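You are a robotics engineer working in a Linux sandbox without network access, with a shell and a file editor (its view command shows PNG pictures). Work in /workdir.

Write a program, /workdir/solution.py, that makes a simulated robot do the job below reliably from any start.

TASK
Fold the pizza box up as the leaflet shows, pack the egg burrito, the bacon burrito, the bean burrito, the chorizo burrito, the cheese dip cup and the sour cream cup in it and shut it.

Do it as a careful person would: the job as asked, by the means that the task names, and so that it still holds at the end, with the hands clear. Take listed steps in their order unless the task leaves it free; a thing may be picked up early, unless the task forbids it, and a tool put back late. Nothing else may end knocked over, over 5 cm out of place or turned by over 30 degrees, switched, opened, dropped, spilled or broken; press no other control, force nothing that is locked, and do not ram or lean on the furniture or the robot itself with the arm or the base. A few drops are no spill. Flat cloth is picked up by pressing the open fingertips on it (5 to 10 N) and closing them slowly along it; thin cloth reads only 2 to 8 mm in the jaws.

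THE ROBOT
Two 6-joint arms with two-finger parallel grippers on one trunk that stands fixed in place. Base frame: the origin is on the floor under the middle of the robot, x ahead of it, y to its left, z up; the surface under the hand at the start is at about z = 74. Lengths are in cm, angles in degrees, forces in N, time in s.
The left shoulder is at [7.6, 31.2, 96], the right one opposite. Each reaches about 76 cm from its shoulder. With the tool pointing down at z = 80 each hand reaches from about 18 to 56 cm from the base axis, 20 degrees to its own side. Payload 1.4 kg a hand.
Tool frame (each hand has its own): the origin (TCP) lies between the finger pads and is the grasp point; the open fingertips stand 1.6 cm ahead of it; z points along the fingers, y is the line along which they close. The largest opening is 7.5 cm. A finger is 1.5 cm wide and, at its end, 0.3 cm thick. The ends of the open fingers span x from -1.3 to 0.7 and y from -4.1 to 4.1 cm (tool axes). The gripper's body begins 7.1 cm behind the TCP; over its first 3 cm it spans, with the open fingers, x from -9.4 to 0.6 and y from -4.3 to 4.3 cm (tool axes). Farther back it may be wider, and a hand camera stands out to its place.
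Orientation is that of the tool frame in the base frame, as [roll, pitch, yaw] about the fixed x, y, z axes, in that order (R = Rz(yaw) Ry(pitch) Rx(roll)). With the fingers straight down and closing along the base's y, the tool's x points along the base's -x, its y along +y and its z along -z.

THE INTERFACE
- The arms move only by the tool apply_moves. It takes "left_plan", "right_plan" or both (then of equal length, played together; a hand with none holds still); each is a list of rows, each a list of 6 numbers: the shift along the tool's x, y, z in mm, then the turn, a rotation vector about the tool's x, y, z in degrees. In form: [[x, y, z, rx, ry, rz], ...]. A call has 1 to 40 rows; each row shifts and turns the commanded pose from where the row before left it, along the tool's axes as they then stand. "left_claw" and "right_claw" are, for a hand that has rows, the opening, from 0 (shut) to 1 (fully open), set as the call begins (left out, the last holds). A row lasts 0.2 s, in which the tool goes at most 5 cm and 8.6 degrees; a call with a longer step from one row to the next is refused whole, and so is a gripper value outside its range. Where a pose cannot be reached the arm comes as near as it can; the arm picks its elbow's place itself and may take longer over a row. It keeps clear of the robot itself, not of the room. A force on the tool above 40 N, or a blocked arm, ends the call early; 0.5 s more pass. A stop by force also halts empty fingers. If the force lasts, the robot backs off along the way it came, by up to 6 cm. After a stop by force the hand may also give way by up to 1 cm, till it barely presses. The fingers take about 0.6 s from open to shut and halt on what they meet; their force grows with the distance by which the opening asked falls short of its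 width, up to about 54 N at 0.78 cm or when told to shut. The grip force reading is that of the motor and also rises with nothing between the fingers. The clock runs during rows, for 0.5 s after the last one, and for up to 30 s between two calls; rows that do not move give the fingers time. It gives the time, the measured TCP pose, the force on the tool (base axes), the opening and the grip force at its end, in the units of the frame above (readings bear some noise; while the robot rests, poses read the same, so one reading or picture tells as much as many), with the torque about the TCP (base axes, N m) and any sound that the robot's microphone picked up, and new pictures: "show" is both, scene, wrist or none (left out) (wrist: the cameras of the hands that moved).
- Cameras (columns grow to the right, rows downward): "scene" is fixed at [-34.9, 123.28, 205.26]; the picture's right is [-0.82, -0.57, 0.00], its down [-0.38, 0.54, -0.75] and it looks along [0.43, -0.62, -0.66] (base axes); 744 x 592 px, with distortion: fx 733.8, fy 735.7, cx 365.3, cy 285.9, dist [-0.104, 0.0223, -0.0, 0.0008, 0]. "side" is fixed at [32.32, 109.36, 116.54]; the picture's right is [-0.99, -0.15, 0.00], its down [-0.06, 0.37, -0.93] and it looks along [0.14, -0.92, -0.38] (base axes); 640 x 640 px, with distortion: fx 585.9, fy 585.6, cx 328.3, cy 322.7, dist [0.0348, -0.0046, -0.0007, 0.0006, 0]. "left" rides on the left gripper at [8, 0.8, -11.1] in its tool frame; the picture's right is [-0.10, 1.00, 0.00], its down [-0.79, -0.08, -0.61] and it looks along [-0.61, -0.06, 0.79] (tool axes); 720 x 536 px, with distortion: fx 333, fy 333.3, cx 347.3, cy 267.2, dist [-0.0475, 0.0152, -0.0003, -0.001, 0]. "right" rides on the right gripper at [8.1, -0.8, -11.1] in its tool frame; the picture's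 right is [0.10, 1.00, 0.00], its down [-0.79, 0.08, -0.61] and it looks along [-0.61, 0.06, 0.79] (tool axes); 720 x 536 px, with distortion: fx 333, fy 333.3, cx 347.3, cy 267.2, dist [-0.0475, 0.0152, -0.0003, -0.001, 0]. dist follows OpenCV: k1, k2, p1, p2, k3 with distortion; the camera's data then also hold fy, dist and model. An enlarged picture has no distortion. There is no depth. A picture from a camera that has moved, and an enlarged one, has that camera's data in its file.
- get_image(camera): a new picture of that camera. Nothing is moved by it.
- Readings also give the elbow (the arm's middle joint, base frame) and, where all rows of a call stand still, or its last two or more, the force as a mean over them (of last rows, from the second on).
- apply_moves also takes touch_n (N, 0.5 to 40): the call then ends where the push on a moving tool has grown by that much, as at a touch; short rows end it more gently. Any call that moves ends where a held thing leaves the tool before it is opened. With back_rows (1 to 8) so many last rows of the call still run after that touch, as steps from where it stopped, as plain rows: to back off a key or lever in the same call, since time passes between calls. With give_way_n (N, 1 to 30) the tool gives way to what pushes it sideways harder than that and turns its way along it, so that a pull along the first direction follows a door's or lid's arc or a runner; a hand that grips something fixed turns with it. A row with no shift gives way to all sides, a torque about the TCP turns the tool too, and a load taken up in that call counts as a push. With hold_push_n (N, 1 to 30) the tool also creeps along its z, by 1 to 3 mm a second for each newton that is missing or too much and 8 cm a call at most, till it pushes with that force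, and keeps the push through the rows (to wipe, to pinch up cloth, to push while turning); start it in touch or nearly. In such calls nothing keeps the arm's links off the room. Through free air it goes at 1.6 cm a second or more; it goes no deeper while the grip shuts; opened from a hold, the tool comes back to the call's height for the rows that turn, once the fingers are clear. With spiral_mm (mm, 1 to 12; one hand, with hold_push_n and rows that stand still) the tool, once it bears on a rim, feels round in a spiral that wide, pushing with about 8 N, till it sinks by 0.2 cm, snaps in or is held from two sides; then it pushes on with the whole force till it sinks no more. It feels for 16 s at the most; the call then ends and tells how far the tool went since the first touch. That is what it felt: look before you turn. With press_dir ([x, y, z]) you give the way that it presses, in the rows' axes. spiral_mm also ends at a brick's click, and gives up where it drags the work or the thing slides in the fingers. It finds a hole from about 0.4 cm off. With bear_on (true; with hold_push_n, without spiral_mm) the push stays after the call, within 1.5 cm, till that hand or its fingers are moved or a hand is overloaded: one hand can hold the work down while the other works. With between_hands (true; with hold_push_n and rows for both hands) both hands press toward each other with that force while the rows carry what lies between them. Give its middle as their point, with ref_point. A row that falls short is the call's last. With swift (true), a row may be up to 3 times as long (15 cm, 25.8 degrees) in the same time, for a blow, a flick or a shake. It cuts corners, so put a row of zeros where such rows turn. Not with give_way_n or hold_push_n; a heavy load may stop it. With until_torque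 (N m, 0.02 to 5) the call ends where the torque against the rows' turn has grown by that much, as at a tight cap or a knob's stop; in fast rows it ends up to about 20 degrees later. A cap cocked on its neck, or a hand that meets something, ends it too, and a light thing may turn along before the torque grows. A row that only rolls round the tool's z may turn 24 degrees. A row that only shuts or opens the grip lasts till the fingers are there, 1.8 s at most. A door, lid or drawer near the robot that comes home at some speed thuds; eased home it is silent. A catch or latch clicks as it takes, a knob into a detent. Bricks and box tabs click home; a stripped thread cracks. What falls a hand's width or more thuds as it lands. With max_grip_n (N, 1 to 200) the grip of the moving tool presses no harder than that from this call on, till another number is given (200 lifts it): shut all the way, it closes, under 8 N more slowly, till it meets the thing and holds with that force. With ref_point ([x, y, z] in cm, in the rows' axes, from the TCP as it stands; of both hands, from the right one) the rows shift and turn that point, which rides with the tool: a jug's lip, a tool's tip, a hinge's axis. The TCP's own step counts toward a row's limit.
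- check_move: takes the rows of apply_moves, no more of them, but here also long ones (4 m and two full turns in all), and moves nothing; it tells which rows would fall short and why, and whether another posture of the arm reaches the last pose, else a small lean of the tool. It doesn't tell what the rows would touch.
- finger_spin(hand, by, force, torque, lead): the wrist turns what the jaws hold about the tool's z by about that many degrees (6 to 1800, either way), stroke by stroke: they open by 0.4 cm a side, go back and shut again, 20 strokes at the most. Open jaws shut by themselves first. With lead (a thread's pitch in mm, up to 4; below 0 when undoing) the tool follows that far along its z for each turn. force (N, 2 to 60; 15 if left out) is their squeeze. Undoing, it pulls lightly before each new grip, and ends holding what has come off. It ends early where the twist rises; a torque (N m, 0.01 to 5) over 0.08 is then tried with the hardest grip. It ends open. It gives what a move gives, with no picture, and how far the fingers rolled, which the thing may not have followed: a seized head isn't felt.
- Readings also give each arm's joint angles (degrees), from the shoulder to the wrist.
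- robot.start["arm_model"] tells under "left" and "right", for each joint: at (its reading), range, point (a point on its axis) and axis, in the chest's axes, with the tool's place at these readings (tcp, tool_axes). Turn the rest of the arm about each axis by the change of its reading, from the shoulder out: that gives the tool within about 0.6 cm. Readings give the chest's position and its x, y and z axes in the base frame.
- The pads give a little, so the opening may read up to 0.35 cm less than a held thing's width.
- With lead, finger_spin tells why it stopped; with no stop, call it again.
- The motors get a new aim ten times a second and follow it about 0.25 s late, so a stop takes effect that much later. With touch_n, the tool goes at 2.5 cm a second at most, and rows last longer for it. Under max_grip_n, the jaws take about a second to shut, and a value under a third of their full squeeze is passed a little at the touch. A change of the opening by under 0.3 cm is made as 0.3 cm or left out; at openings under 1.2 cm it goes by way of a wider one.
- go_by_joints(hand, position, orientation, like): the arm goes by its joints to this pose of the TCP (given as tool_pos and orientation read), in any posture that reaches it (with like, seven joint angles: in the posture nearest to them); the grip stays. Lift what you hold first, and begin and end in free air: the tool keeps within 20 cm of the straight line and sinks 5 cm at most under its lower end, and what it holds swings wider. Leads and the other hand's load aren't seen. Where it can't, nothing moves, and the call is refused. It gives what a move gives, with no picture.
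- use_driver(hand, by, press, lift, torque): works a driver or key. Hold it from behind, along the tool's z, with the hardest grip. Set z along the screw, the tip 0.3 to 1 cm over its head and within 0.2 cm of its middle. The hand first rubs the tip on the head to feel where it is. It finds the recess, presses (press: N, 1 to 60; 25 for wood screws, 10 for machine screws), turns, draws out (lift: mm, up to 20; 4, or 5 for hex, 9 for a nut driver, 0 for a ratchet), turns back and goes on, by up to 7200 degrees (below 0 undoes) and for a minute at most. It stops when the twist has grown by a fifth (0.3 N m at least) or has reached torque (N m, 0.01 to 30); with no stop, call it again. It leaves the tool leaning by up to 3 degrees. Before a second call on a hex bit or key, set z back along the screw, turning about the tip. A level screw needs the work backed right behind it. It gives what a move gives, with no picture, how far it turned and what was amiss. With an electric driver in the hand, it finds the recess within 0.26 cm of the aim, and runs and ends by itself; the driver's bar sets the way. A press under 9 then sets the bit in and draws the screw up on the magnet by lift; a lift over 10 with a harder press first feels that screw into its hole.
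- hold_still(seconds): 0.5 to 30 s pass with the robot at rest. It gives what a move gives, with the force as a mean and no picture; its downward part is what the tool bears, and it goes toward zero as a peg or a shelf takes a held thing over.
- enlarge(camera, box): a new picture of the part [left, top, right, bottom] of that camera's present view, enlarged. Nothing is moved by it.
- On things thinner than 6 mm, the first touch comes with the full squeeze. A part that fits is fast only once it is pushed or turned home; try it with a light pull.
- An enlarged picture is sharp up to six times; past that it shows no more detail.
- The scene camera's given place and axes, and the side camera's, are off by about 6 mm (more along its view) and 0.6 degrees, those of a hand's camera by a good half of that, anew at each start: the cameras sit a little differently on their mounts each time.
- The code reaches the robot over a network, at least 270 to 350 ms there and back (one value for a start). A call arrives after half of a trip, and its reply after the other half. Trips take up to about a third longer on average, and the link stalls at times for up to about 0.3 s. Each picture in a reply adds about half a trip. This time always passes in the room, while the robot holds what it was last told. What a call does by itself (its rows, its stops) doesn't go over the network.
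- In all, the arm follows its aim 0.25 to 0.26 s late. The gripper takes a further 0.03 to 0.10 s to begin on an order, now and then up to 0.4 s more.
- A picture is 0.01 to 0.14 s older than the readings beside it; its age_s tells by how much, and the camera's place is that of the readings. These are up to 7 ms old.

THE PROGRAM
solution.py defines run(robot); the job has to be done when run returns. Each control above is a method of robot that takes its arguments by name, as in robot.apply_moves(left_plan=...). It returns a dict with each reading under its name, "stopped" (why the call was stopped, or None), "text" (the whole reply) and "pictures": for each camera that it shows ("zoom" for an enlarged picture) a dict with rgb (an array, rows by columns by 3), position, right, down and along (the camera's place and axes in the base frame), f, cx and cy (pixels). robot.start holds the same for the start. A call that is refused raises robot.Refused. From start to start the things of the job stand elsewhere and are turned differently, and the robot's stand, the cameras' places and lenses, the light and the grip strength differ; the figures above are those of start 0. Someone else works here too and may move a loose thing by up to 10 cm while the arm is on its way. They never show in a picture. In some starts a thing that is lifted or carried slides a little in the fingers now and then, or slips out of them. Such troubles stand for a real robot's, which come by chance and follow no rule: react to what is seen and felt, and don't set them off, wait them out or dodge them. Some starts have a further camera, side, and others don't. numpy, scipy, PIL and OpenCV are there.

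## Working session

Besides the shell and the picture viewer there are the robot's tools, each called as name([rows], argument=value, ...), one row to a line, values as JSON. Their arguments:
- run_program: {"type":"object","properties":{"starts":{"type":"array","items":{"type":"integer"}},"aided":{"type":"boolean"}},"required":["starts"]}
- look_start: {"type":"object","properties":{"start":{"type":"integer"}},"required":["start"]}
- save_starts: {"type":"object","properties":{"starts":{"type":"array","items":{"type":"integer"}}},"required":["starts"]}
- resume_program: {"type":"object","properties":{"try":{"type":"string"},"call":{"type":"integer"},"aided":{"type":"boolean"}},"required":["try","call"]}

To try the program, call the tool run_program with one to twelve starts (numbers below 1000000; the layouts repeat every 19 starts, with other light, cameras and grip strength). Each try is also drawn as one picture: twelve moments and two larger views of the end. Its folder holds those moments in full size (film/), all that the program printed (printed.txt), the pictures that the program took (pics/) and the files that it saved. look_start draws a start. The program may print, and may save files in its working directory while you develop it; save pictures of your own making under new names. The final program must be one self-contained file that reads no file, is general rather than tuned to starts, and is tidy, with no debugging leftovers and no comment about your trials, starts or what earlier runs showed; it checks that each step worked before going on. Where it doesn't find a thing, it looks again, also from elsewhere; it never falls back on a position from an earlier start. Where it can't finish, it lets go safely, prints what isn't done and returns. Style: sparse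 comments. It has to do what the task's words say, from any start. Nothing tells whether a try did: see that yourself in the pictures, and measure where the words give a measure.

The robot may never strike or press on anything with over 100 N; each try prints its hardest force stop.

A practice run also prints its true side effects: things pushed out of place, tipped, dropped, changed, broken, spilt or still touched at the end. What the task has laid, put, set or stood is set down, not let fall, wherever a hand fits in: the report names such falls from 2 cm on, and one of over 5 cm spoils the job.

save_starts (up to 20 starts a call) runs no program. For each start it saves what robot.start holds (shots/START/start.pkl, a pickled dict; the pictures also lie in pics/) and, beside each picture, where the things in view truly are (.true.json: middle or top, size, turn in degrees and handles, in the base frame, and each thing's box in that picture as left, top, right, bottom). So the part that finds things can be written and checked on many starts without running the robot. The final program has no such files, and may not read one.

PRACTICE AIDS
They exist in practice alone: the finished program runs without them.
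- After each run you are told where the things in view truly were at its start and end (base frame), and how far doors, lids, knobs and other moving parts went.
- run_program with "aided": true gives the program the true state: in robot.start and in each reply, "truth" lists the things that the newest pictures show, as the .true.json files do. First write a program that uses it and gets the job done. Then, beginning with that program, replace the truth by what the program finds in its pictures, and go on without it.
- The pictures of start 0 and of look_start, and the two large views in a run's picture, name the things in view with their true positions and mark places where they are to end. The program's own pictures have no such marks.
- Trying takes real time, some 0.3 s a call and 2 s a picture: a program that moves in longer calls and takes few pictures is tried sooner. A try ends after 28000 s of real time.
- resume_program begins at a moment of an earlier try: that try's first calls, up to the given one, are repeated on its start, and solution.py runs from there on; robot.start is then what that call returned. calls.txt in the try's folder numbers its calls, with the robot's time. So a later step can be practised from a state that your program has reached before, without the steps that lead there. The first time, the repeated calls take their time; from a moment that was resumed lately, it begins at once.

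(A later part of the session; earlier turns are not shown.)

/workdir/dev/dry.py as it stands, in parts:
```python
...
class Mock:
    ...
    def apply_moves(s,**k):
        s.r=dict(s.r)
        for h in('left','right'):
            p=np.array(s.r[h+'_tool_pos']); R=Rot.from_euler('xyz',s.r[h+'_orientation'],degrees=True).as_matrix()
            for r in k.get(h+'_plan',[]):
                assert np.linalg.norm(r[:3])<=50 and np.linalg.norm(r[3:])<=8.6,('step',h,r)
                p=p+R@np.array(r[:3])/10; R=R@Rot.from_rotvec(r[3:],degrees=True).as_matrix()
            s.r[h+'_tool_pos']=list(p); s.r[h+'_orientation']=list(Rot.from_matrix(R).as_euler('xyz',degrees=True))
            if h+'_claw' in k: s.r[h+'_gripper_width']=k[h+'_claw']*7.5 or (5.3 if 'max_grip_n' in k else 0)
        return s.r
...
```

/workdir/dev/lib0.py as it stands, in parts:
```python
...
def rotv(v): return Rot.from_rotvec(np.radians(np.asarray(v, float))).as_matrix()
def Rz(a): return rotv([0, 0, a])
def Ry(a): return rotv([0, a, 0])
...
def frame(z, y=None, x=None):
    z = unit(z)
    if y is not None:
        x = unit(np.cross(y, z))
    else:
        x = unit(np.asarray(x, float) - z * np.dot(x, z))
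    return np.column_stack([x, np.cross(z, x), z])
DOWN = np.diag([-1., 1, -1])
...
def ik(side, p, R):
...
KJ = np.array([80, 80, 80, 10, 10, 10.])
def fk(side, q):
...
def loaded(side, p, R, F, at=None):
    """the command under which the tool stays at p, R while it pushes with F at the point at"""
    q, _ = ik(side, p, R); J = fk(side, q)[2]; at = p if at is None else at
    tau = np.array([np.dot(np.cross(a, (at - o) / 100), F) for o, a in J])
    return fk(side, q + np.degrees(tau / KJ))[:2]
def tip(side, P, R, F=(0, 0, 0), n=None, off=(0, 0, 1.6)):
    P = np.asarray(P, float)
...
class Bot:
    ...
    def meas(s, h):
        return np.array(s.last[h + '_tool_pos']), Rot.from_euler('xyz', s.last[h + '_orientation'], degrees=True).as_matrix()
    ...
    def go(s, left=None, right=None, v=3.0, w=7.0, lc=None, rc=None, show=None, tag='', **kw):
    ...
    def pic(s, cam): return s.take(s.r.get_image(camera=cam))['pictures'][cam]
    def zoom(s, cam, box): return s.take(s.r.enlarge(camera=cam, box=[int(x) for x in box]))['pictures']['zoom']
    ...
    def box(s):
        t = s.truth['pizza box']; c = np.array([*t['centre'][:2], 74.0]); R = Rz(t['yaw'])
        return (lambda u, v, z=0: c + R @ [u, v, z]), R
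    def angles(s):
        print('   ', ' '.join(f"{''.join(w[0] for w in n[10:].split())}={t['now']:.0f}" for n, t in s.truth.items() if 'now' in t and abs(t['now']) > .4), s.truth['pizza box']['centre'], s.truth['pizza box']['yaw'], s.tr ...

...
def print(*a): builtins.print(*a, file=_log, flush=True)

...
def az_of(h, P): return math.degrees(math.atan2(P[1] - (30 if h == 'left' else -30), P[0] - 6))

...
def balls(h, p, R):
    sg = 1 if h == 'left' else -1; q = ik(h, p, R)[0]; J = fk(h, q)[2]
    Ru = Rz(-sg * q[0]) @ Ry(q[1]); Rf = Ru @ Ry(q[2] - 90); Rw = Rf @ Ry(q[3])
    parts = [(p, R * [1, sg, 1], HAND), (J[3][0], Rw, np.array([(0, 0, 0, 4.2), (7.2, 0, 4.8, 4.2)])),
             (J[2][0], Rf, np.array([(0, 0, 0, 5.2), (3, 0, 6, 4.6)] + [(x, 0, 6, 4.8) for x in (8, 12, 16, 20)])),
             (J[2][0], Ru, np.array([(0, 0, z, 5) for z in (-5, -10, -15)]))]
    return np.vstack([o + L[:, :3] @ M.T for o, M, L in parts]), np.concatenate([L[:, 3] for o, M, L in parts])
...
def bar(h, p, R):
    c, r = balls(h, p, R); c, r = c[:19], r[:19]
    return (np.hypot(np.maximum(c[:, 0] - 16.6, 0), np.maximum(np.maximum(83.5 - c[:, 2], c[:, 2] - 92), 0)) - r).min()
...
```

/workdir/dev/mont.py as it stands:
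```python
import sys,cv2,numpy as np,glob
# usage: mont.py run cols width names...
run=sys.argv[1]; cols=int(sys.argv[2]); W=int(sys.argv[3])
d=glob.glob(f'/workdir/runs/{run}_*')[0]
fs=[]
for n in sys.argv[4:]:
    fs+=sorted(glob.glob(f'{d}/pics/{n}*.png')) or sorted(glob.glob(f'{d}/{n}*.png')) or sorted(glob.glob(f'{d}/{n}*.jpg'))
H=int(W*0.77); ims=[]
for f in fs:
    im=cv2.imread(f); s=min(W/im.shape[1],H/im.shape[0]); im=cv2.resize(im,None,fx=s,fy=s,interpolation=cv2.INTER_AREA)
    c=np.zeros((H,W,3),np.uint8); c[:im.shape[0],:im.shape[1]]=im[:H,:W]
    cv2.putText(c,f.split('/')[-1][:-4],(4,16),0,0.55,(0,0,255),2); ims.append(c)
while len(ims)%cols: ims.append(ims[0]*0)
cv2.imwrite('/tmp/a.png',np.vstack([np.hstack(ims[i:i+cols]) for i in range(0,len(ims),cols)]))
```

```bash
cd /workdir; cat > dev/ops.py <<'E'
from lib0 import *
Z=74.0
def low(h,p,R):
    c,r=balls(h,p,R); return (c[2:,2]-r[2:]).min()-Z
def margin(h,p,R,F=(0,0,0),at=None):
    pc,Rc=loaded(h,p,R,np.asarray(F,float),at)
    return min(ik(h,p,R)[1],ik(h,pc,Rc)[1],5*min(bar(h,p,R),bar(h,pc,Rc)),10*low(h,p,R)+10)
def park(b,h):
    sg=1 if h=='left' else -1; p,R=b.meas(h)
    travel(b,h,np.array([30,42.*sg,95]),Rz(az_of(h,[30,42*sg]))@DOWN)
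def travel(b,h,p1,R1,z=88,**kw):
    """up, over by joint interpolation, down"""
    p0,R0=b.cmd[h]; way=[]
    def high(p,R):
        for dz in np.arange(max(0,z-p[2]),-.1,-1):
            if ik(h,p+up*dz,R)[1]>2: return p+up*dz,R
        return p,R
    a,c=high(p0,R0),high(p1,R1); qa,qc=ik(h,*a)[0],ik(h,*c)[0]
    n=int(max(np.abs(qa-qc).max()/6,np.linalg.norm(a[0]-c[0])/3))+1
    way=[a]+[(*fk(h,qa+(qc-qa)*i/n)[:2],1) for i in range(1,n+1)]+[(p1,R1)]
    b.go(**{h:way},**kw)
def plan_crease(H0,d,hands,span=(-4,0,4),rmax=50):
    ax=np.cross(d,up); o=[]
    for h in hands:
        for s in span:
            H=H0+ax*s
            for sg in (1,-1):
                for lam in range(-30,31,5):
                    R0=frame(-up,y=sg*d)@Ry(lam); m=99
                    for rho,w,ins in ((-5,7.5,1.1),(25,5.2,0),(rmax,5.2,0),(0,0,0),(45,0,0)):
                        R=rotv(ax*rho)@R0; P=H-d*ins
                        m=min(m,margin(h,P-R@[0,-sg*w/2,1.6],R,-up*(25 if w else 8),P))
                    o.append((min(m,10)-abs(lam)*.05-abs(s)*.1,h,s,sg,lam))
    o.sort(reverse=True); print('plan',o[0]); return o[0]
def crease(b,H0,d,L,hands,N=26,G=16,rmax=50,**kw):
    ax=np.cross(d,up); _,h,s,sg,lam=plan_crease(H0,d,hands,rmax=rmax,**kw); H=H0+ax*s
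    C=h[0]+'c'; R0=frame(-up,y=sg*d)@Ry(lam); cx=-.3-np.sign(lam)*.7
    def pose(P,w,rho,N,share=1,n=None,Fin=0):
        R=rotv(ax*rho)@R0; p=P-R@[cx,-sg*w/2,1.6]
        o=loaded(h,p,R,-up*N-d*Fin,P+R@[0,sg*w/2*(1-share),0]); return (*o,n) if n else o
    def inner():
        p,R=b.meas(h); return p+R@[cx,-sg*b.last[h+'_gripper_width']/2,1.6]
    def roll():
        R=b.meas(h)[1]; return np.degrees(np.arcsin(sg*R[2,1]))
    def look(): b.pic(h); b.angles()
    w=min(7.5,L+2.); P=H+d*(L+.8-w)
    travel(b,h,*pose(P+up*1.2,w,0,0),**{C:w/7.5},max_grip_n=200)
    e=P+up*1.2-inner(); e[2]=0; P0=P+e*.7
    b.go(**{h:[pose(P0-up*1.2,w,0,0,n=10)]},tag='touch')
    P=inner(); r0=0
    for i in range(4):
        b.go(**{h:[pose(P,w,r0,N,0,8 if i==0 else 2)]},tag='press'); dl=roll()-r0
        print('   level',round(r0,1),round(dl,1),b.last[h+'_wrist_torque'],np.round(b.meas(h)[1].T@b.last[h+'_wrist_torque'],2))
        if abs(dl)<.8: break
        r0+=dl*1.3; P=P-up*np.radians(dl*1.3)*w/2
    for it in range(4):
        b.go(**{h:[pose(P,w-.8 if it==0 else w-1.5,r0,N,0.3,3,2)]},**{C:0},max_grip_n=G if it==0 else 25,tag='close')
        w=b.last[h+'_gripper_width']
        if it: look()
        if w<1.5: break
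        for r in ((3,6,10,15,22,30,40,rmax) if it==0 else (15,30,rmax)):
            Pm=inner(); P=np.array([*Pm[:2],P[2]]); w=b.last[h+'_gripper_width']
            b.go(**{h:[pose(P,w,r0+r,N if r<25 else 18,1,2 if it==0 else 3,2)]},**{C:0},max_grip_n=G+r*.01,tag=f'roll{r}')
        look(); w=b.last[h+'_gripper_width']; Pm=inner(); P=np.array([*Pm[:2],P[2]])
        if w<1.5: break
        w=min(7.5,L+1)
        b.go(**{h:[pose(P,w,r0+rmax,12,1,2),pose(P,w,r0,12,1,8)]},**{C:w/7.5},tag='back'); look()
    Pm=inner(); P=np.array([*Pm[:2],P[2]])
    b.go(**{h:[pose(P,0,r0,8,1,3)]},**{C:0},max_grip_n=40,tag='pinch'); look()
    b.go(**{h:[pose(P,0,r0+47,8,1,10)]},tag='over'); look()
    b.go(**{h:[pose(P,0,r0-10,0,1,10)]},tag='ease')
    b.go(**{h:[pose(P,0,r0-10,0,1,3),pose(P+up*8,0,r0-5,0,1,6)]},**{C:.4},tag='off'); look()
    return h
E
cat > solution.py <<'E'
import sys; sys.path.insert(0,'/workdir/dev')
from ops import *
def run(robot):
    b=Bot(robot); W,B=b.box()
    h=crease(b,W(10.15,0,.2),B[:,0],5.55,['right']); W,B=b.box()
    h=crease(b,W(-10.15,0,.2),-B[:,0],5.55,['right']); W,B=b.box()
E
python dev/dry.py 4; grep -E 'gap|plan' /tmp/dry/log.txt
```

```text
plan (8.35, 'right', 4, -1, -25)
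Traceback (most recent call last):
  File "/workdir/dev/dry.py", line 28, in <module>
    runpy.run_path('/workdir/solution.py')['run'](Mock()); print('dry ok')
    ~~~~~~~~~~~~~~~~~~~~~~~~~~~~~~~~~~~~~~~~~~~~~^^^^^^^^
  File "/workdir/solution.py", line 5, in run
    h=crease(b,W(10.15,0,.2),B[:,0],5.55,['right']); W,B=b.box()
  File "/workdir/dev/ops.py", line 57, in crease
    b.go(**{h:[pose(P,w-.8 if it==0 else w-1.5,r0,N,0.3,3,2)]},**{C:0},max_grip_n=G if it==0 else 25,tag='close')
    ~~~~^^^^^^^^^^^^^^^^^^^^^^^^^^^^^^^^^^^^^^^^^^^^^^^^^^^^^^^^^^^^^^^^^^^^^^^^^^^^^^^^^^^^^^^^^^^^^^^^^^^^^^^^^
  File "/workdir/dev/lib0.py", line 94, in go
    if m[1] < 0: raise RuntimeError(f'REACH {h} {np.round(m[0])} {m[1]:.1f} {tag}')
                 ^^^^^^^^^^^^^^^^^^^^^^^^^^^^^^^^^^^^^^^^^^^^^^^^^^^^^^^^^^^^^^^^^^
RuntimeError: REACH right [ 22. 100.  18.  92.  63. -55.] -4.3 close
```

```bash
cd /workdir; python - <<'E'
s=open('dev/lib0.py').read()
s=s.replace("    return fk(side, q + np.degrees(tau / KJ))[:2]\n","    o = fk(side, q + np.degrees(tau / KJ))[:2]; NOM.append((o[0], p, R)); del NOM[:-40]\n    return o\n").replace("KJ = np","NOM = []\nKJ = np")
open('dev/lib0.py','w').write(s)
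s=open('dev/dry.py').read()
s=s.replace("p=np.array(s.r[h+'_tool_pos']); R=Rot.from_euler('xyz',s.r[h+'_orientation'],degrees=True).as_matrix()","p,R=s.c.get(h) or (np.array(s.r[h+'_tool_pos']),Rot.from_euler('xyz',s.r[h+'_orientation'],degrees=True).as_matrix())")
s=s.replace("            s.r[h+'_tool_pos']=list(p)","""            s.c[h]=(p,R)
            if h+'_plan' not in k: continue
            for o,pn,Rn in sys.modules['lib0'].NOM[::-1]:
                if np.linalg.norm(o-p)<.02: p,R=pn.copy(),Rn; break
            p=p+[0,0,max(0,74.2-(p+1.6*R[:,2])[2])]
            s.r[h+'_tool_pos']=list(p)""").replace("; T={}","; T={}; s.c={}; s.k=0")
s=s.replace("(5.3 if 'max_grip_n' in k else 0)","(5.3 if k.get('max_grip_n',99)<20 else 0)")
open('dev/dry.py','w').write(s)
E
python dev/dry.py 4; grep -E 'gap|plan' /tmp/dry/log.txt
```

```text
dry ok
plan (8.35, 'right', 4, -1, -25)
plan (9.0, 'right', 0, 1, -20)
   gap 2.0 at #38 back row 9
```

run_program(starts=[4], aided=true)

```text
start 4: the program ran to its end; ended at 79 s after 41 calls; force stops 0; side effects: none; picture: runs/028_start4/film.png
truly, at the start (base frame, cm): pizza box middle [40.1, 2.4, 74.1], turned -9.0 degrees; egg burrito middle [31.4, -31.3, 75.8], turned 120.0 degrees; pizza box inside top [40.1, 2.5, 74.3], turned -9.0 degrees; bacon burrito middle [35.5, -43.1, 75.8], turned 25.0 degrees; bean burrito middle [54.1, -32.6, 75.8], turned -90.0 degrees; chorizo burrito middle [63.6, -29.2, 75.8], turned 80.0 degrees; cheese dip cup middle [68.0, 34.0, 75.7], turned -85.0 degrees; sour cream cup middle [59.7, 40.8, 75.7], turned -174.0 degrees; pizza box left lid wing middle [32.6, 30.6, 74.1], turned to 0.0 degrees (shut 90.0, open 0.0); pizza box lid flap middle [46.3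, 40.7, 74.1], turned to 0.0 degrees (shut 90.0, open 0.0); pizza box lid middle [44.3, 28.4, 74.1], turned to 0.0 degrees (shut 90.0, open 0.0); pizza box left back ear middle [29.5, 17.5, 74.1], turned to 0.0 degrees (shut 90.0, open 0.0); pizza box back wall middle [42.3, 15.6, 74.1], turned to -0.0 degrees (shut 90.0, open 0.0); pizza box right lid wing middle [56.1, 26.8, 74.1], turned to 0.0 degrees (shut 90.0, open 0.0); peg tin middle [38.0, -94.0, 76.2], turned -90.0 degrees; pizza box inner wall middle [37.0, -16.9, 74.1], turned to -0.0 degrees (shut 90.0, open 0.0)
truly, at the end (base frame, cm): pizza box middle [39.2, 1.3, 74.1], turned -9.0 degrees; egg burrito middle [31.4, -31.3, 75.8], turned 120.0 degrees; pizza box inside top [39.2, 1.5, 74.3], turned -9.0 degrees; bacon burrito middle [35.5, -43.1, 75.8], turned 25.0 degrees; bean burrito middle [54.1, -32.6, 75.8], turned -90.0 degrees; chorizo burrito middle [63.6, -29.2, 75.8], turned 80.0 degrees; cheese dip cup middle [68.0, 34.0, 75.7], turned -85.0 degrees; sour cream cup middle [59.7, 40.8, 75.7], turned -174.0 degrees; pizza box left side middle [26.4, 3.3, 74.5], turned to 6.6 degrees (shut 90.0, open 0.0); pizza box left front ear middle [24.4, -9.8, 74.5], turned to 0.0 degrees (shut 90.0, open 0.0); pizza box front wall middle [37.1, -11.9, 74.2], turned to 0.0 degrees (shut 90.0, open 0.0); pizza box left back ear middle [28.4, 16.4, 74.5], turned to 0.4 degrees (shut 90.0, open 0.0); pizza box wall top middle [36.6, -15.0, 74.2], turned to -0.0 degrees (shut 90.0, open 0.0); pizza box back wall middle [41.2, 14.6, 74.1], turned to -0.0 degrees (shut 90.0, open 0.0); pizza box inner wall middle [36.2, -18.0, 74.2], turned to -0.0 degrees (shut 90.0, open 0.0); pizza box right side middle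 [51.9, -0.6, 74.2], turned to 1.3 degrees (shut 90.0, open 0.0)
truly, parts that move: pizza box left lid wing turns from 90 (shut) to 0 (open) degrees: 0 at the start, 0 to 0 on the way, 0 at the end; pizza box lid flap turns from 90 (shut) to 0 (open) degrees: 0 at the start, 0 to 0 on the way, 0 at the end; pizza box lid turns from 90 (shut) to 0 (open) degrees: 0 at the start, 0 to 0 on the way, 0 at the end; pizza box left back ear turns from 90 (shut) to 0 (open) degrees: 0 at the start, 0 to 0.4 on the way, 0.4 at the end; pizza box back wall turns from 90 (shut) to 0 (open) degrees: -0 at the start, -0 to 0.3 on the way, -0 at the end; pizza box right lid wing turns from 90 (shut) to 0 (open) degrees: 0 at the start, 0 to 0 on the way, 0 at the end; pizza box inner wall turns from 90 (shut) to 0 (open) degrees: -0 at the start, -0 to -0 on the way, -0 at the end; pizza box right side turns from 90 (shut) to 0 (open) degrees: 0 at the start, 0 to 11.1 on the way, 1.3 at the end
```

```bash
cd /workdir; cat runs/028*/log.txt
```

```text
plan (8.35, 'right', 4, -1, -25)
#1  r t=6.3 p=[52.43 -3.67 78.  ] err=[0.4 0.2 1. ] rot=[-0. -1. -0.] F=[ 1.8  0.8 -2.  -0.3] Fr=1.3 w=7.5 g=0.1
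#2 touch r t=9.2 p=[52.18 -3.92 76.28] err=[0.5 0.1 1.7] rot=[ 0. -1. -0.] F=[ 1.8  1.6 -4.7 -0.1] Fr=6.6 w=7.5 g=0.0
#3 press r t=11.7 p=[51.6  -4.16 75.42] err=[7.6 5.2 8.9] rot=[ 12. -15.  -1.] F=[  0.8  -0.5 -24.6  -0.4] Fr=23.6 w=7.47 g=0.0
   level 0 -1.3 [0.08, 0.81, -0.04] [-0.72  0.06  0.37]
#4 press r t=12.9 p=[51.82 -4.29 75.44] err=[7.3 4.9 9. ] rot=[ 11. -15.  -0.] F=[  0.6  -0.4 -24.6  -0.4] Fr=24.1 w=7.47 g=0.1
   level -1.7 -0.3 [-0.06, -0.55, -0.16] [ 0.57 -0.04 -0.08]
#5 close r t=14.3 p=[51.42 -4.12 75.36] err=[8.1 4.9 8.8] rot=[ 12. -16.  -1.] F=[ -0.7  -0.1 -24.   -0.2] Fr=24.5 w=6.29 g=3.7
#6 roll3 r t=15.6 p=[51.26 -4.14 75.58] err=[7.7 5.3 8.6] rot=[ 13. -14.  -1.] F=[  0.8  -0.3 -24.   -0. ] Fr=23.5 w=6.1 g=12.5
#7 roll6 r t=17.3 p=[51.1  -4.12 75.78] err=[8.6 5.5 8.6] rot=[ 14. -16.  -1.] F=[  0.1  -0.3 -24.2   0.1] Fr=22.4 w=6.09 g=15.5
#8 roll10 r t=18.6 p=[50.89 -4.04 76.  ] err=[9.7 5.9 8.7] rot=[ 14. -19.  -1.] F=[  0.1  -0.4 -23.6   0.1] Fr=22.6 w=6.05 g=13.8
   TXT ['stopped in row 2 (right hand): the arm was blocked (hand on something outside); the commanded pose is now the measured one']
#9 roll15 r t=21.0 p=[51.87 -3.68 77.32] err=[0. 0. 0.] rot=[0. 0. 0.] F=[0. 0. 0. 0.] Fr=0.8 w=5.2 g=0.1
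   TXT ['stopped in row 5 (right hand): the arm was blocked (hand on something outside); the commanded pose is now the measured one']
#10 roll22 r t=23.5 p=[50.03 -3.87 76.59] err=[0. 0. 0.] rot=[0. 0. 0.] F=[0. 0. 0. 0.] Fr=1.2 w=1.13 g=0.0
   TXT ['stopped in row 4 (right hand): the arm was blocked (hand on something outside); the commanded pose is now the measured one']
#11 roll30 r t=25.6 p=[49.93 -3.63 76.86] err=[0. 0. 0.] rot=[0. 0. 0.] F=[0. 0. 0. 0.] Fr=1.0 w=0.0 g=3.9
   TXT ['stopped in row 4 (right hand): the arm was blocked (hand on something outside); the commanded pose is now the measured one']
#12 roll40 r t=27.9 p=[49.24 -3.88 76.46] err=[0. 0. 0.] rot=[0. 0. 0.] F=[0. 0. 0. 0.] Fr=1.7 w=0.0 g=3.9
   TXT ['stopped in row 4 (right hand): the arm was blocked; the commanded pose is now the measured one']
#13 roll50 r t=30.0 p=[48.61 -3.95 76.47] err=[0. 0. 0.] rot=[0. 0. 0.] F=[0. 0. 0. 0.] Fr=2.0 w=0.0 g=4.0
    rs=2 [40.6, 1.9, 74.1] -8.0 0
#15 pinch r t=32.8 p=[50.17 -3.84 76.08] err=[2.5 1.8 2.8] rot=[ 3. -6.  1.] F=[-0.4 -0.1 -5.1 -0. ] Fr=9.3 w=0.0 g=4.2
    rs=1 [40.6, 2.0, 74.2] -8.0 0
#17 over r t=36.1 p=[48.6  -3.34 75.95] err=[4.  3.  5.2] rot=[  6. -10.   0.] F=[ 0.9 -0.4 -6.9  0. ] Fr=10.6 w=0.0 g=3.4
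     [40.6, 2.0, 74.1] -8.0 0
#19 ease r t=39.5 p=[50.53 -3.74 76.39] err=[0.4 0.4 0.1] rot=[-0. -1.  1.] F=[1.  0.2 2.4 0. ] Fr=2.4 w=0.0 g=3.8
#20 off r t=42.3 p=[49.4  -4.1  81.99] err=[-0.6  0.  -2.4] rot=[-1.  5.  1.] F=[ 2.  -0.1  9.1  0.5] Fr=-1.1 w=3.0 g=0.0
    rs=1 [40.9, 1.7, 74.1] -7.0 0
plan (9.0, 'right', 0, 1, -20)
#22  r t=47.5 p=[27.35  3.25 77.39] err=[-0.9  0.2  0.3] rot=[0. 3. 1.] F=[-0.1  1.5 -2.1  0.7] Fr=2.2 w=7.48 g=0.2
#23 touch r t=50.3 p=[27.52  3.11 76.49] err=[-1.4  0.2  1.8] rot=[-0.  4.  1.] F=[  3.5   3.8 -12.2   0.1] Fr=12.0 w=7.45 g=0.0
#24 press r t=52.8 p=[26.68  2.76 75.85] err=[3.7 6.7 4.9] rot=[12. -7.  3.] F=[ -0.4   0.6 -23.4   0.2] Fr=22.0 w=7.48 g=0.1
   level 0 0.7 [-0.18, -0.76, 0.07] [ 0.72  0.12 -0.29]
#25 close r t=54.3 p=[27.14  2.65 75.75] err=[3.1 6.5 4.8] rot=[11. -7.  3.] F=[  1.6   0.  -23.2  -0.2] Fr=23.2 w=6.45 g=14.9
   gap 2.3 at #26 roll3 row 1
#26 roll3 r t=55.6 p=[27.14  2.64 75.93] err=[4.4 6.8 4.7] rot=[ 12. -10.   4.] F=[ -1.   -0.2 -20.7  -0.2] Fr=20.5 w=6.41 g=12.6
#27 roll6 r t=57.3 p=[27.33  2.59 76.12] err=[4.  6.4 4.7] rot=[13. -9.  4.] F=[ -1.9  -0.3 -20.8  -0. ] Fr=21.2 w=6.36 g=13.7
#28 roll10 r t=58.6 p=[27.61  2.62 76.35] err=[3.3 6.  4.9] rot=[12. -8.  3.] F=[ -0.9  -0.4 -20.5  -0.2] Fr=21.3 w=6.34 g=12.7
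#29 roll15 r t=60.3 p=[27.97  2.58 76.61] err=[2.3 5.4 5.2] rot=[11. -5.  3.] F=[  0.1  -0.3 -20.3  -0.3] Fr=22.7 w=6.27 g=12.6
#30 roll22 r t=62.1 p=[28.43  2.57 76.86] err=[0.8 4.7 5.7] rot=[10. -1.  2.] F=[  0.7  -0.2 -19.8  -0.2] Fr=25.3 w=5.87 g=10.9
#31 roll30 r t=63.3 p=[29.29  2.51 76.98] err=[-0.8  2.5  4.5] rot=[ 5.  4. -0.] F=[  1.2   0.5 -13.5   0.1] Fr=14.8 w=4.6 g=0.1
#32 roll40 r t=65.2 p=[30.74  2.18 76.  ] err=[-1.6  1.7  4.8] rot=[ 3.  7. -2.] F=[  1.5   0.6 -13.    0. ] Fr=12.8 w=1.19 g=0.1
#33 roll50 r t=66.4 p=[31.34  1.88 75.11] err=[-3.2  1.3  6.6] rot=[ 0. 13. -4.] F=[  3.4   0.5 -14.8   0. ] Fr=18.2 w=0.0 g=0.1
    rs=1 ls=7 [40.2, 1.6, 74.1] -7.0 0
#35 pinch r t=68.7 p=[29.61  2.53 76.35] err=[0.9 2.5 2. ] rot=[ 5. -0.  1.] F=[ 1.6 -0.2 -8.   0. ] Fr=8.1 w=0.0 g=0.0
    rs=1 ls=7 [40.2, 1.6, 74.1] -7.0 0
#37 over r t=72.0 p=[31.07  1.94 75.48] err=[-1.3  0.8  3. ] rot=[ 1.  6. -2.] F=[ 1.8  0.1 -6.6  0. ] Fr=8.4 w=0.0 g=0.1
    rs=1 ls=7 [40.2, 1.6, 74.1] -7.0 0
#39 ease r t=75.5 p=[29.35  2.68 76.54] err=[-0.5  0.7  0.3] rot=[1. 3. 1.] F=[ 2.6  0.5 -1.1  0. ] Fr=2.4 w=0.0 g=0.0
#40 off r t=78.3 p=[29.35  1.45 83.11] err=[-0.6 -0.5 -1.1] rot=[-2.  3.  0.] F=[-0.1  0.1  5.5  0.3] Fr=-2.2 w=3.0 g=0.0
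    rs=1 ls=7 [39.2, 1.3, 74.1] -9.0 0
```

```bash
cd /workdir; python - <<'E'
s=open('dev/ops.py').read()
s=s.replace("""max_grip_n=G+r*.01,tag=f'roll{r}')
""","""max_grip_n=G+r*.01,tag=f'roll{r}')
            if ZOOM: b.zoom(h,[190,140,530,330]); b.angles()
            if ZOOM and r>=30: return
""").replace("Z=74.0","Z=74.0; ZOOM=[]").replace("        if it: look()\n","        if it: look()\n        if ZOOM: b.zoom(h,[190,140,530,330])\n")
open('dev/ops.py','w').write(s)
E
cat > solution.py <<'E'
import sys; sys.path.insert(0,'/workdir/dev')
from ops import *
FROM.append('028'); ZOOM.append(1)
def run(robot):
    b=Bot(robot); W,B=b.box()
    h=crease(b,W(-10.15,0,.2),-B[:,0],5.55,['right']); W,B=b.box()
E
```

```text
(no output)
```

resume_program(try="028_start4", call=21, aided=true)

```text
start 4: the program ran to its end; ended at 66 s after 17 calls; force stops 0; side effects: order box left side is still touched; picture: runs/029_start4/film.png
truly, at the start (base frame, cm): pizza box middle [40.1, 2.4, 74.1], turned -9.0 degrees; egg burrito middle [31.4, -31.3, 75.8], turned 120.0 degrees; pizza box inside top [40.1, 2.5, 74.3], turned -9.0 degrees; bacon burrito middle [35.5, -43.1, 75.8], turned 25.0 degrees; bean burrito middle [54.1, -32.6, 75.8], turned -90.0 degrees; chorizo burrito middle [63.6, -29.2, 75.8], turned 80.0 degrees; cheese dip cup middle [68.0, 34.0, 75.7], turned -85.0 degrees; sour cream cup middle [59.7, 40.8, 75.7], turned -174.0 degrees; pizza box left lid wing middle [32.6, 30.6, 74.1], turned to 0.0 degrees (shut 90.0, open 0.0); pizza box lid flap middle [46.3, 40.7, 74.1], turned to 0.0 degrees (shut 90.0, open 0.0); pizza box lid middle [44.3, 28.4, 74.1], turned to 0.0 degrees (shut 90.0, open 0.0); pizza box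 left back ear middle [29.5, 17.5, 74.1], turned to 0.0 degrees (shut 90.0, open 0.0); pizza box back wall middle [42.3, 15.6, 74.1], turned to -0.0 degrees (shut 90.0, open 0.0); pizza box right lid wing middle [56.1, 26.8, 74.1], turned to 0.0 degrees (shut 90.0, open 0.0); peg tin middle [38.0, -94.0, 76.2], turned -90.0 degrees; pizza box inner wall middle [37.0, -16.9, 74.1], turned to -0.0 degrees (shut 90.0, open 0.0)
truly, at the end (base frame, cm): pizza box middle [40.8, 1.7, 74.1], turned -7.0 degrees; egg burrito middle [31.4, -31.3, 75.8], turned 120.0 degrees; pizza box inside top [40.8, 1.9, 74.3], turned -7.0 degrees; bacon burrito middle [35.5, -43.1, 75.8], turned 25.0 degrees; bean burrito middle [54.1, -32.6, 75.8], turned -90.0 degrees; chorizo burrito middle [63.6, -29.2, 75.8], turned 80.0 degrees; cheese dip cup middle [68.0, 34.0, 75.7], turned -85.0 degrees; sour cream cup middle [59.7, 40.8, 75.7], turned -174.0 degrees; pizza box left side middle [28.3, 3.2, 75.6], turned to 30.7 degrees (shut 90.0, open 0.0); pizza box left front ear middle [26.8, -10.0, 75.6], turned to 0.1 degrees (shut 90.0, open 0.0); pizza box left back ear middle [29.9, 16.4, 75.6], turned to 0.4 degrees (shut 90.0, open 0.0); pizza box front wall middle [39.2, -11.6, 74.2], turned to 0.1 degrees (shut 90.0, open 0.0); pizza box back wall middle [42.4, 15.0, 74.2], turned to 0.1 degrees (shut 90.0, open 0.0); pizza box wall top middle [38.8, -14.7, 74.2], turned to -0.0 degrees (shut 90.0, open 0.0); pizza box inner wall middle [38.4, -17.7, 74.2], turned to -0.0 degrees (shut 90.0, open 0.0); pizza box right side middle [53.6, 0.2, 74.2], turned to 1.3 degrees (shut 90.0, open 0.0)
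truly, parts that move: pizza box left lid wing turns from 90 (shut) to 0 (open) degrees: 0 at the start, 0 to 0 on the way, 0 at the end; pizza box lid flap turns from 90 (shut) to 0 (open) degrees: 0 at the start, 0 to 0 on the way, 0 at the end; pizza box lid turns from 90 (shut) to 0 (open) degrees: 0 at the start, 0 to 0 on the way, 0 at the end; pizza box left back ear turns from 90 (shut) to 0 (open) degrees: 0 at the start, 0 to 0.4 on the way, 0.4 at the end; pizza box back wall turns from 90 (shut) to 0 (open) degrees: -0 at the start, -0 to 0.3 on the way, 0.1 at the end; pizza box right lid wing turns from 90 (shut) to 0 (open) degrees: 0 at the start, 0 to 0 on the way, 0 at the end; pizza box inner wall turns from 90 (shut) to 0 (open) degrees: -0 at the start, -0 to -0 on the way, -0 at the end; pizza box right side turns from 90 (shut) to 0 (open) degrees: 0 at the start, 0 to 11.1 on the way, 1.3 at the end
```

```bash
cd /workdir; cat runs/029*/log.txt | cut -c1-170; python dev/mont.py 029 3 520 '0*zoom'
```

```text
resumed [array([0., 0., 0.]), array([ 0.5, -0.1,  2.3])]
plan (9.0, 'right', 0, 1, -20)
#1  r t=47.3 p=[27.37  3.29 77.37] err=[-0.9  0.2  0.3] rot=[-0.  3.  1.] F=[ 0.4  1.3 -2.   0.5] Fr=2.4 w=7.48 g=0.1
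#2 touch r t=50.2 p=[27.52  3.12 76.48] err=[-1.4  0.2  1.8] rot=[-0.  3.  1.] F=[  4.    3.6 -12.2  -0. ] Fr=10.9 w=7.45 g=0.0
#3 press r t=52.6 p=[26.71  2.74 75.83] err=[3.7 6.7 4.9] rot=[12. -8.  3.] F=[ -0.3   0.4 -23.5   0.1] Fr=24.1 w=7.47 g=0.0
   level 0 0.4 [-0.21, -0.86, 0.01] [ 0.83  0.14 -0.27]
#4 close r t=54.1 p=[27.11  2.61 75.79] err=[3.1 6.4 4.9] rot=[12. -7.  3.] F=[  1.7  -0.  -23.6  -0.2] Fr=21.8 w=6.43 g=14.9
   gap 2.3 at #6 roll3 row 1
#6 roll3 r t=55.8 p=[27.09  2.59 75.94] err=[4.3 6.8 4.7] rot=[ 12. -10.   4.] F=[ -1.3  -0.1 -20.7  -0.1] Fr=22.0 w=6.4 g=12.9
    rs=1 ls=3 [40.8, 1.7, 74.1] -7.0 0
#8 roll6 r t=57.5 p=[27.25  2.59 76.1 ] err=[4.  6.5 4.7] rot=[12. -9.  4.] F=[ -1.2  -0.4 -20.5  -0.2] Fr=21.8 w=6.39 g=11.9
    rs=1 ls=6 [40.8, 1.7, 74.1] -7.0 0
#10 roll10 r t=59.3 p=[27.55  2.65 76.37] err=[3.3 6.1 4.9] rot=[12. -8.  3.] F=[ -0.5  -0.5 -20.5  -0.3] Fr=22.6 w=6.33 g=12.8
    rs=1 ls=10 [40.8, 1.7, 74.1] -7.0 0
#12 roll15 r t=61.5 p=[27.86  2.58 76.65] err=[2.2 5.4 5.2] rot=[11. -5.  3.] F=[ -0.2  -0.  -20.4  -0.2] Fr=24.8 w=6.05 g=12.5
    rs=1 ls=17 [40.8, 1.7, 74.1] -7.0 0
#14 roll22 r t=63.6 p=[28.01  2.57 76.78] err=[0.4 4.7 5.6] rot=[10.  1.  1.] F=[  1.1  -0.4 -19.6  -0.1] Fr=25.6 w=5.21 g=14.1
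    rs=1 ls=23 [40.8, 1.7, 74.1] -7.0 0
#16 roll30 r t=65.4 p=[28.49  2.51 77.05] err=[-1.2  2.5  4.7] rot=[5. 4. 1.] F=[  2.    0.5 -13.2   0. ] Fr=19.3 w=5.09 g=16.1
    rs=1 ls=31 [40.8, 1.7, 74.1] -7.0 0
```

View /tmp/a.png

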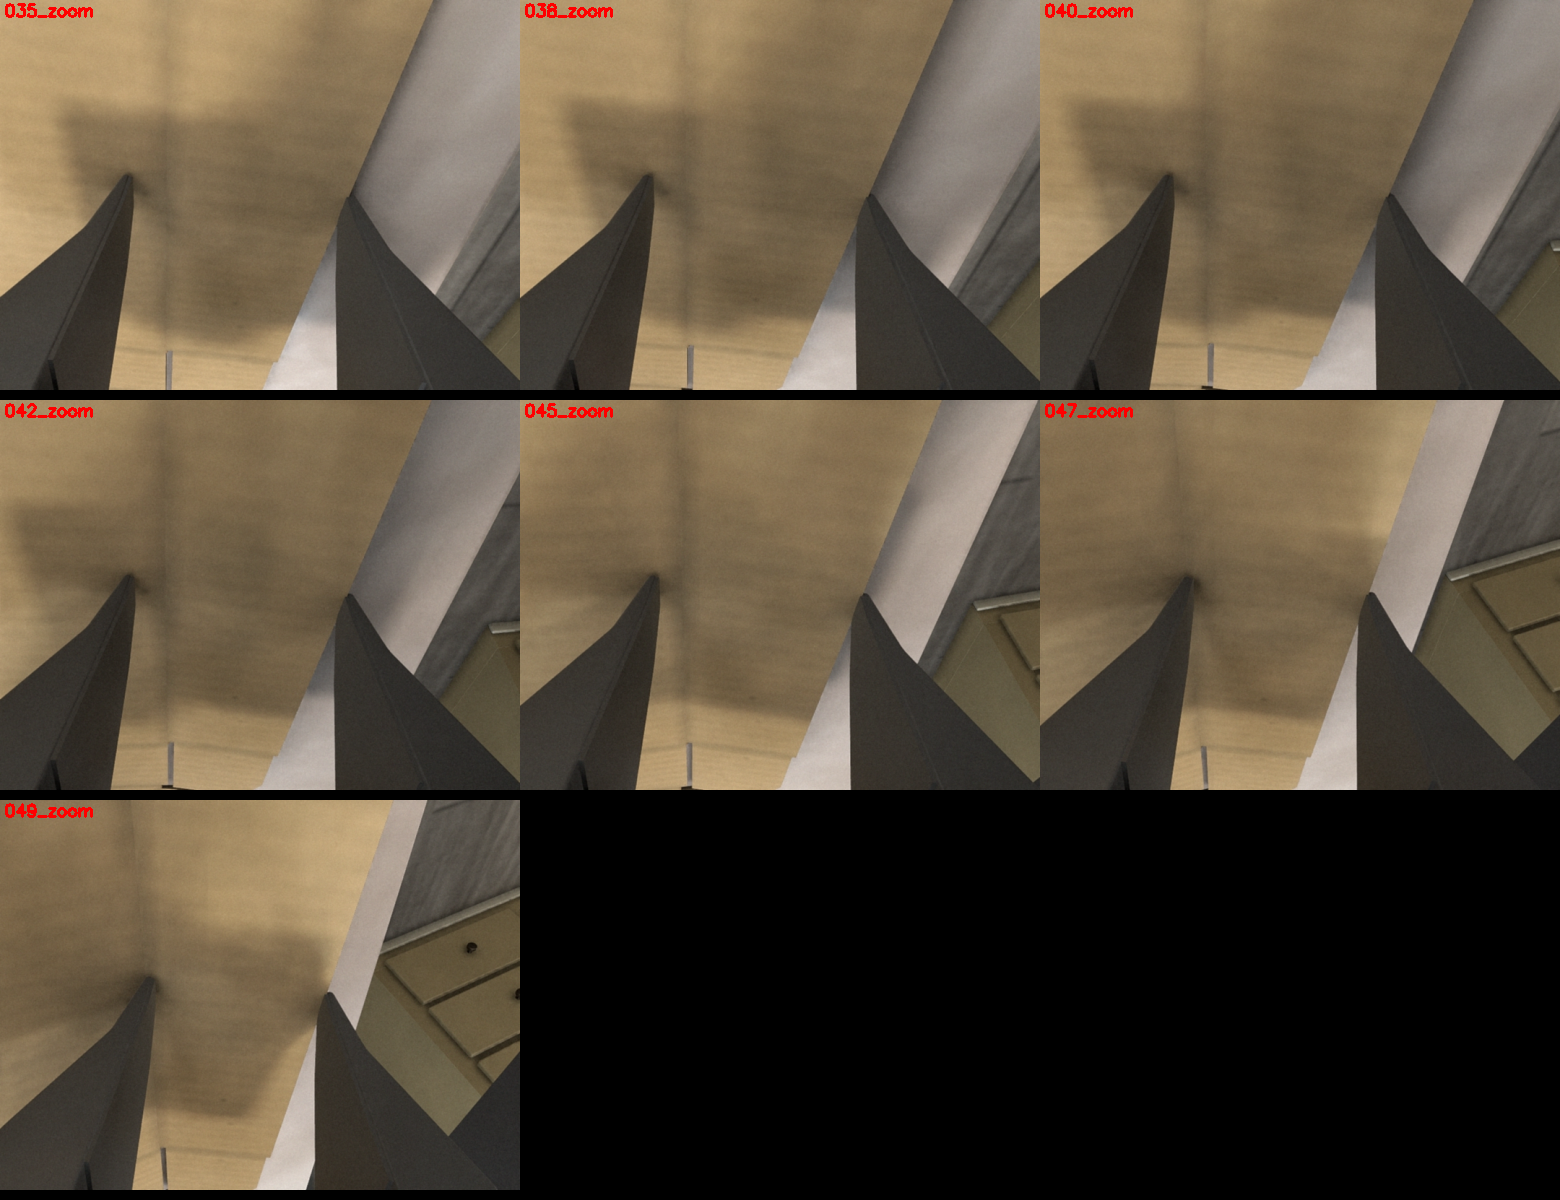

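```bash
cd /workdir; python - <<'E'
s=open('dev/ops.py').read()
s=s[:s.index('def plan_crease')]+'''def bearable(h,p,R,F,at):
    """the command for as much of F as the arm can bear here, and that share"""
    for k in np.arange(1,-.01,-.05):
        pc,Rc=loaded(h,p,R,np.asarray(F,float)*k,at)
        if np.linalg.norm(pc-p)<13 and ik(h,pc,Rc)[1]>1 and bar(h,pc,Rc)>.3: break
    return pc,Rc,k
def plan_crease(H0,d,hands,span=(-4,0,4),rmax=50):
    ax=np.cross(d,up); o=[]
    for h in hands:
        for s in span:
            H=H0+ax*s
            for sg in (1,-1):
                for lam in range(-30,31,5):
                    R0=frame(-up,y=sg*d)@Ry(lam); m=99; k=1
                    for rho,w,ins,N in ((-3,7.5,1.1,30),(15,6.3,1,30),(rmax,5.2,0,12),(0,0,0,8),(45,0,0,8)):
                        R=rotv(ax*rho)@R0; P=H-d*ins; p=P-R@[0,-sg*w/2,1.6]
                        m=min(m,margin(h,p,R))
                        if m>0: k=min(k,bearable(h,p,R,-up*N,P)[2])
                    o.append((round(min(m,6)+k*20*(m>0)-abs(lam)*.05-abs(s)*.1,1),h,s,sg,lam,round(m),round(k,2)))
    o.sort(reverse=True); print('plan',o[0]); return o[0][:5]
def crease(b,H0,d,L,hands,N=30,rmax=50,**kw):
    ax=np.cross(d,up); _,h,s,sg,lam=plan_crease(H0,d,hands,rmax=rmax,**kw); H=H0+ax*s
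    C=h[0]+'c'; R0=frame(-up,y=sg*d)@Ry(lam); cx=-.3-np.sign(lam)*.7
    def pose(P,w,rho,N,share=1,n=None,Fin=0):
        R=rotv(ax*rho)@R0; p=P-R@[cx,-sg*w/2,1.6]
        o=bearable(h,p,R,-up*N-d*Fin,P+R@[0,sg*w/2*(1-share),0])[:2]; return (*o,n) if n else o
    def width(): return b.last[h+'_gripper_width']
    def inner(z=None):
        p,R=b.meas(h); P=p+R@[cx,-sg*width()/2,1.6]
        return P if z is None else np.array([*P[:2],z[2]])
    def roll(): return np.degrees(np.arcsin(sg*b.meas(h)[1][2,1]))
    def look(): b.pic(h); b.angles()
    def go(*way,c=None,**k): b.go(**{h:list(way)},**({} if c is None else {C:c/7.5}),**k)
    w=min(7.5,L+2.); P=H+d*(L+.8-w)
    travel(b,h,*pose(P+up*1.2,w,0,0),**{C:w/7.5},max_grip_n=200)
    e=P+up*1.2-inner(); e[2]=0; P0=P+e*.7
    go(pose(P0-up*1.,w,0,0,n=10),tag='touch')
    P=inner(); r0=0
    for i in range(4):
        go(pose(P,w,r0,N,0,8 if i==0 else 2),tag='press'); dl=roll()-r0; tq=sg*(b.meas(h)[1].T@b.last[h+'_wrist_torque'])[0]
        print('   level',round(r0,1),round(dl,1),round(tq,2))
        if abs(dl)<.8: break
        r0+=dl*1.3; P=P-up*np.radians(dl*1.3)*w/2
    go(pose(P,w-.8,r0,N,0.2,3,2),c=0,max_grip_n=13,tag='close')
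    for r in (4,14,26):
        P=inner(P); w=width()
        go(pose(P,w-.1,r0+r,N if r<20 else 24,1,3,3),c=w-.31,max_grip_n=200,tag=f'roll{r}')
    look()
    for it in range(3):
        P=inner(P); w=width()
        if it==0: go(pose(P,L-.2,r0+30,20,1,3),c=0,max_grip_n=20,tag='seat'); P=inner(P); w=width()
        go(pose(P,w,r0+rmax,12,1,8),tag='up'); look(); P=inner(P)
        if width()<1.5: break
        w=L+.8
        go(pose(P,w,r0+rmax,12,1,2),pose(P,w,r0,12,1,8),c=w,tag='back'); look()
        go(pose(P,w-2,r0,20,1,4),c=0,max_grip_n=28,tag='close'); look()
        if width()<1.5: break
    P=inner(P)
    go(pose(P,0,r0,8,1,3),c=0,max_grip_n=40,tag='pinch'); look()
    go(pose(P,0,r0+47,8,1,10),tag='over'); look()
    go(pose(P,0,r0-10,0,1,10),tag='ease')
    go(pose(P,0,r0-10,0,1,3),pose(P+up*8,0,r0-5,0,1,6),c=3,tag='off'); look()
    return h
'''
open('dev/ops.py','w').write(s)
E
cat > solution.py <<'E'
import sys; sys.path.insert(0,'/workdir/dev')
from ops import *
def run(robot):
    b=Bot(robot); W,B=b.box()
    h=crease(b,W(10.15,0,.2),B[:,0],5.55,['right']); W,B=b.box()
    h=crease(b,W(-10.15,0,.2),-B[:,0],5.55,['right']); W,B=b.box()
E
time python dev/dry.py 4; grep -E 'gap|plan' /tmp/dry/log.txt
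```

```text
dry ok
plan (np.float64(19.6), 'right', 4, -1, -20, 8, np.float64(0.75))
plan (np.float64(25.2), 'right', 0, 1, -15, 6, 1)
   gap 2.5 at #34 ease row 9
real	0m2.295s
user	0m2.306s
sys	0m0.065s
```

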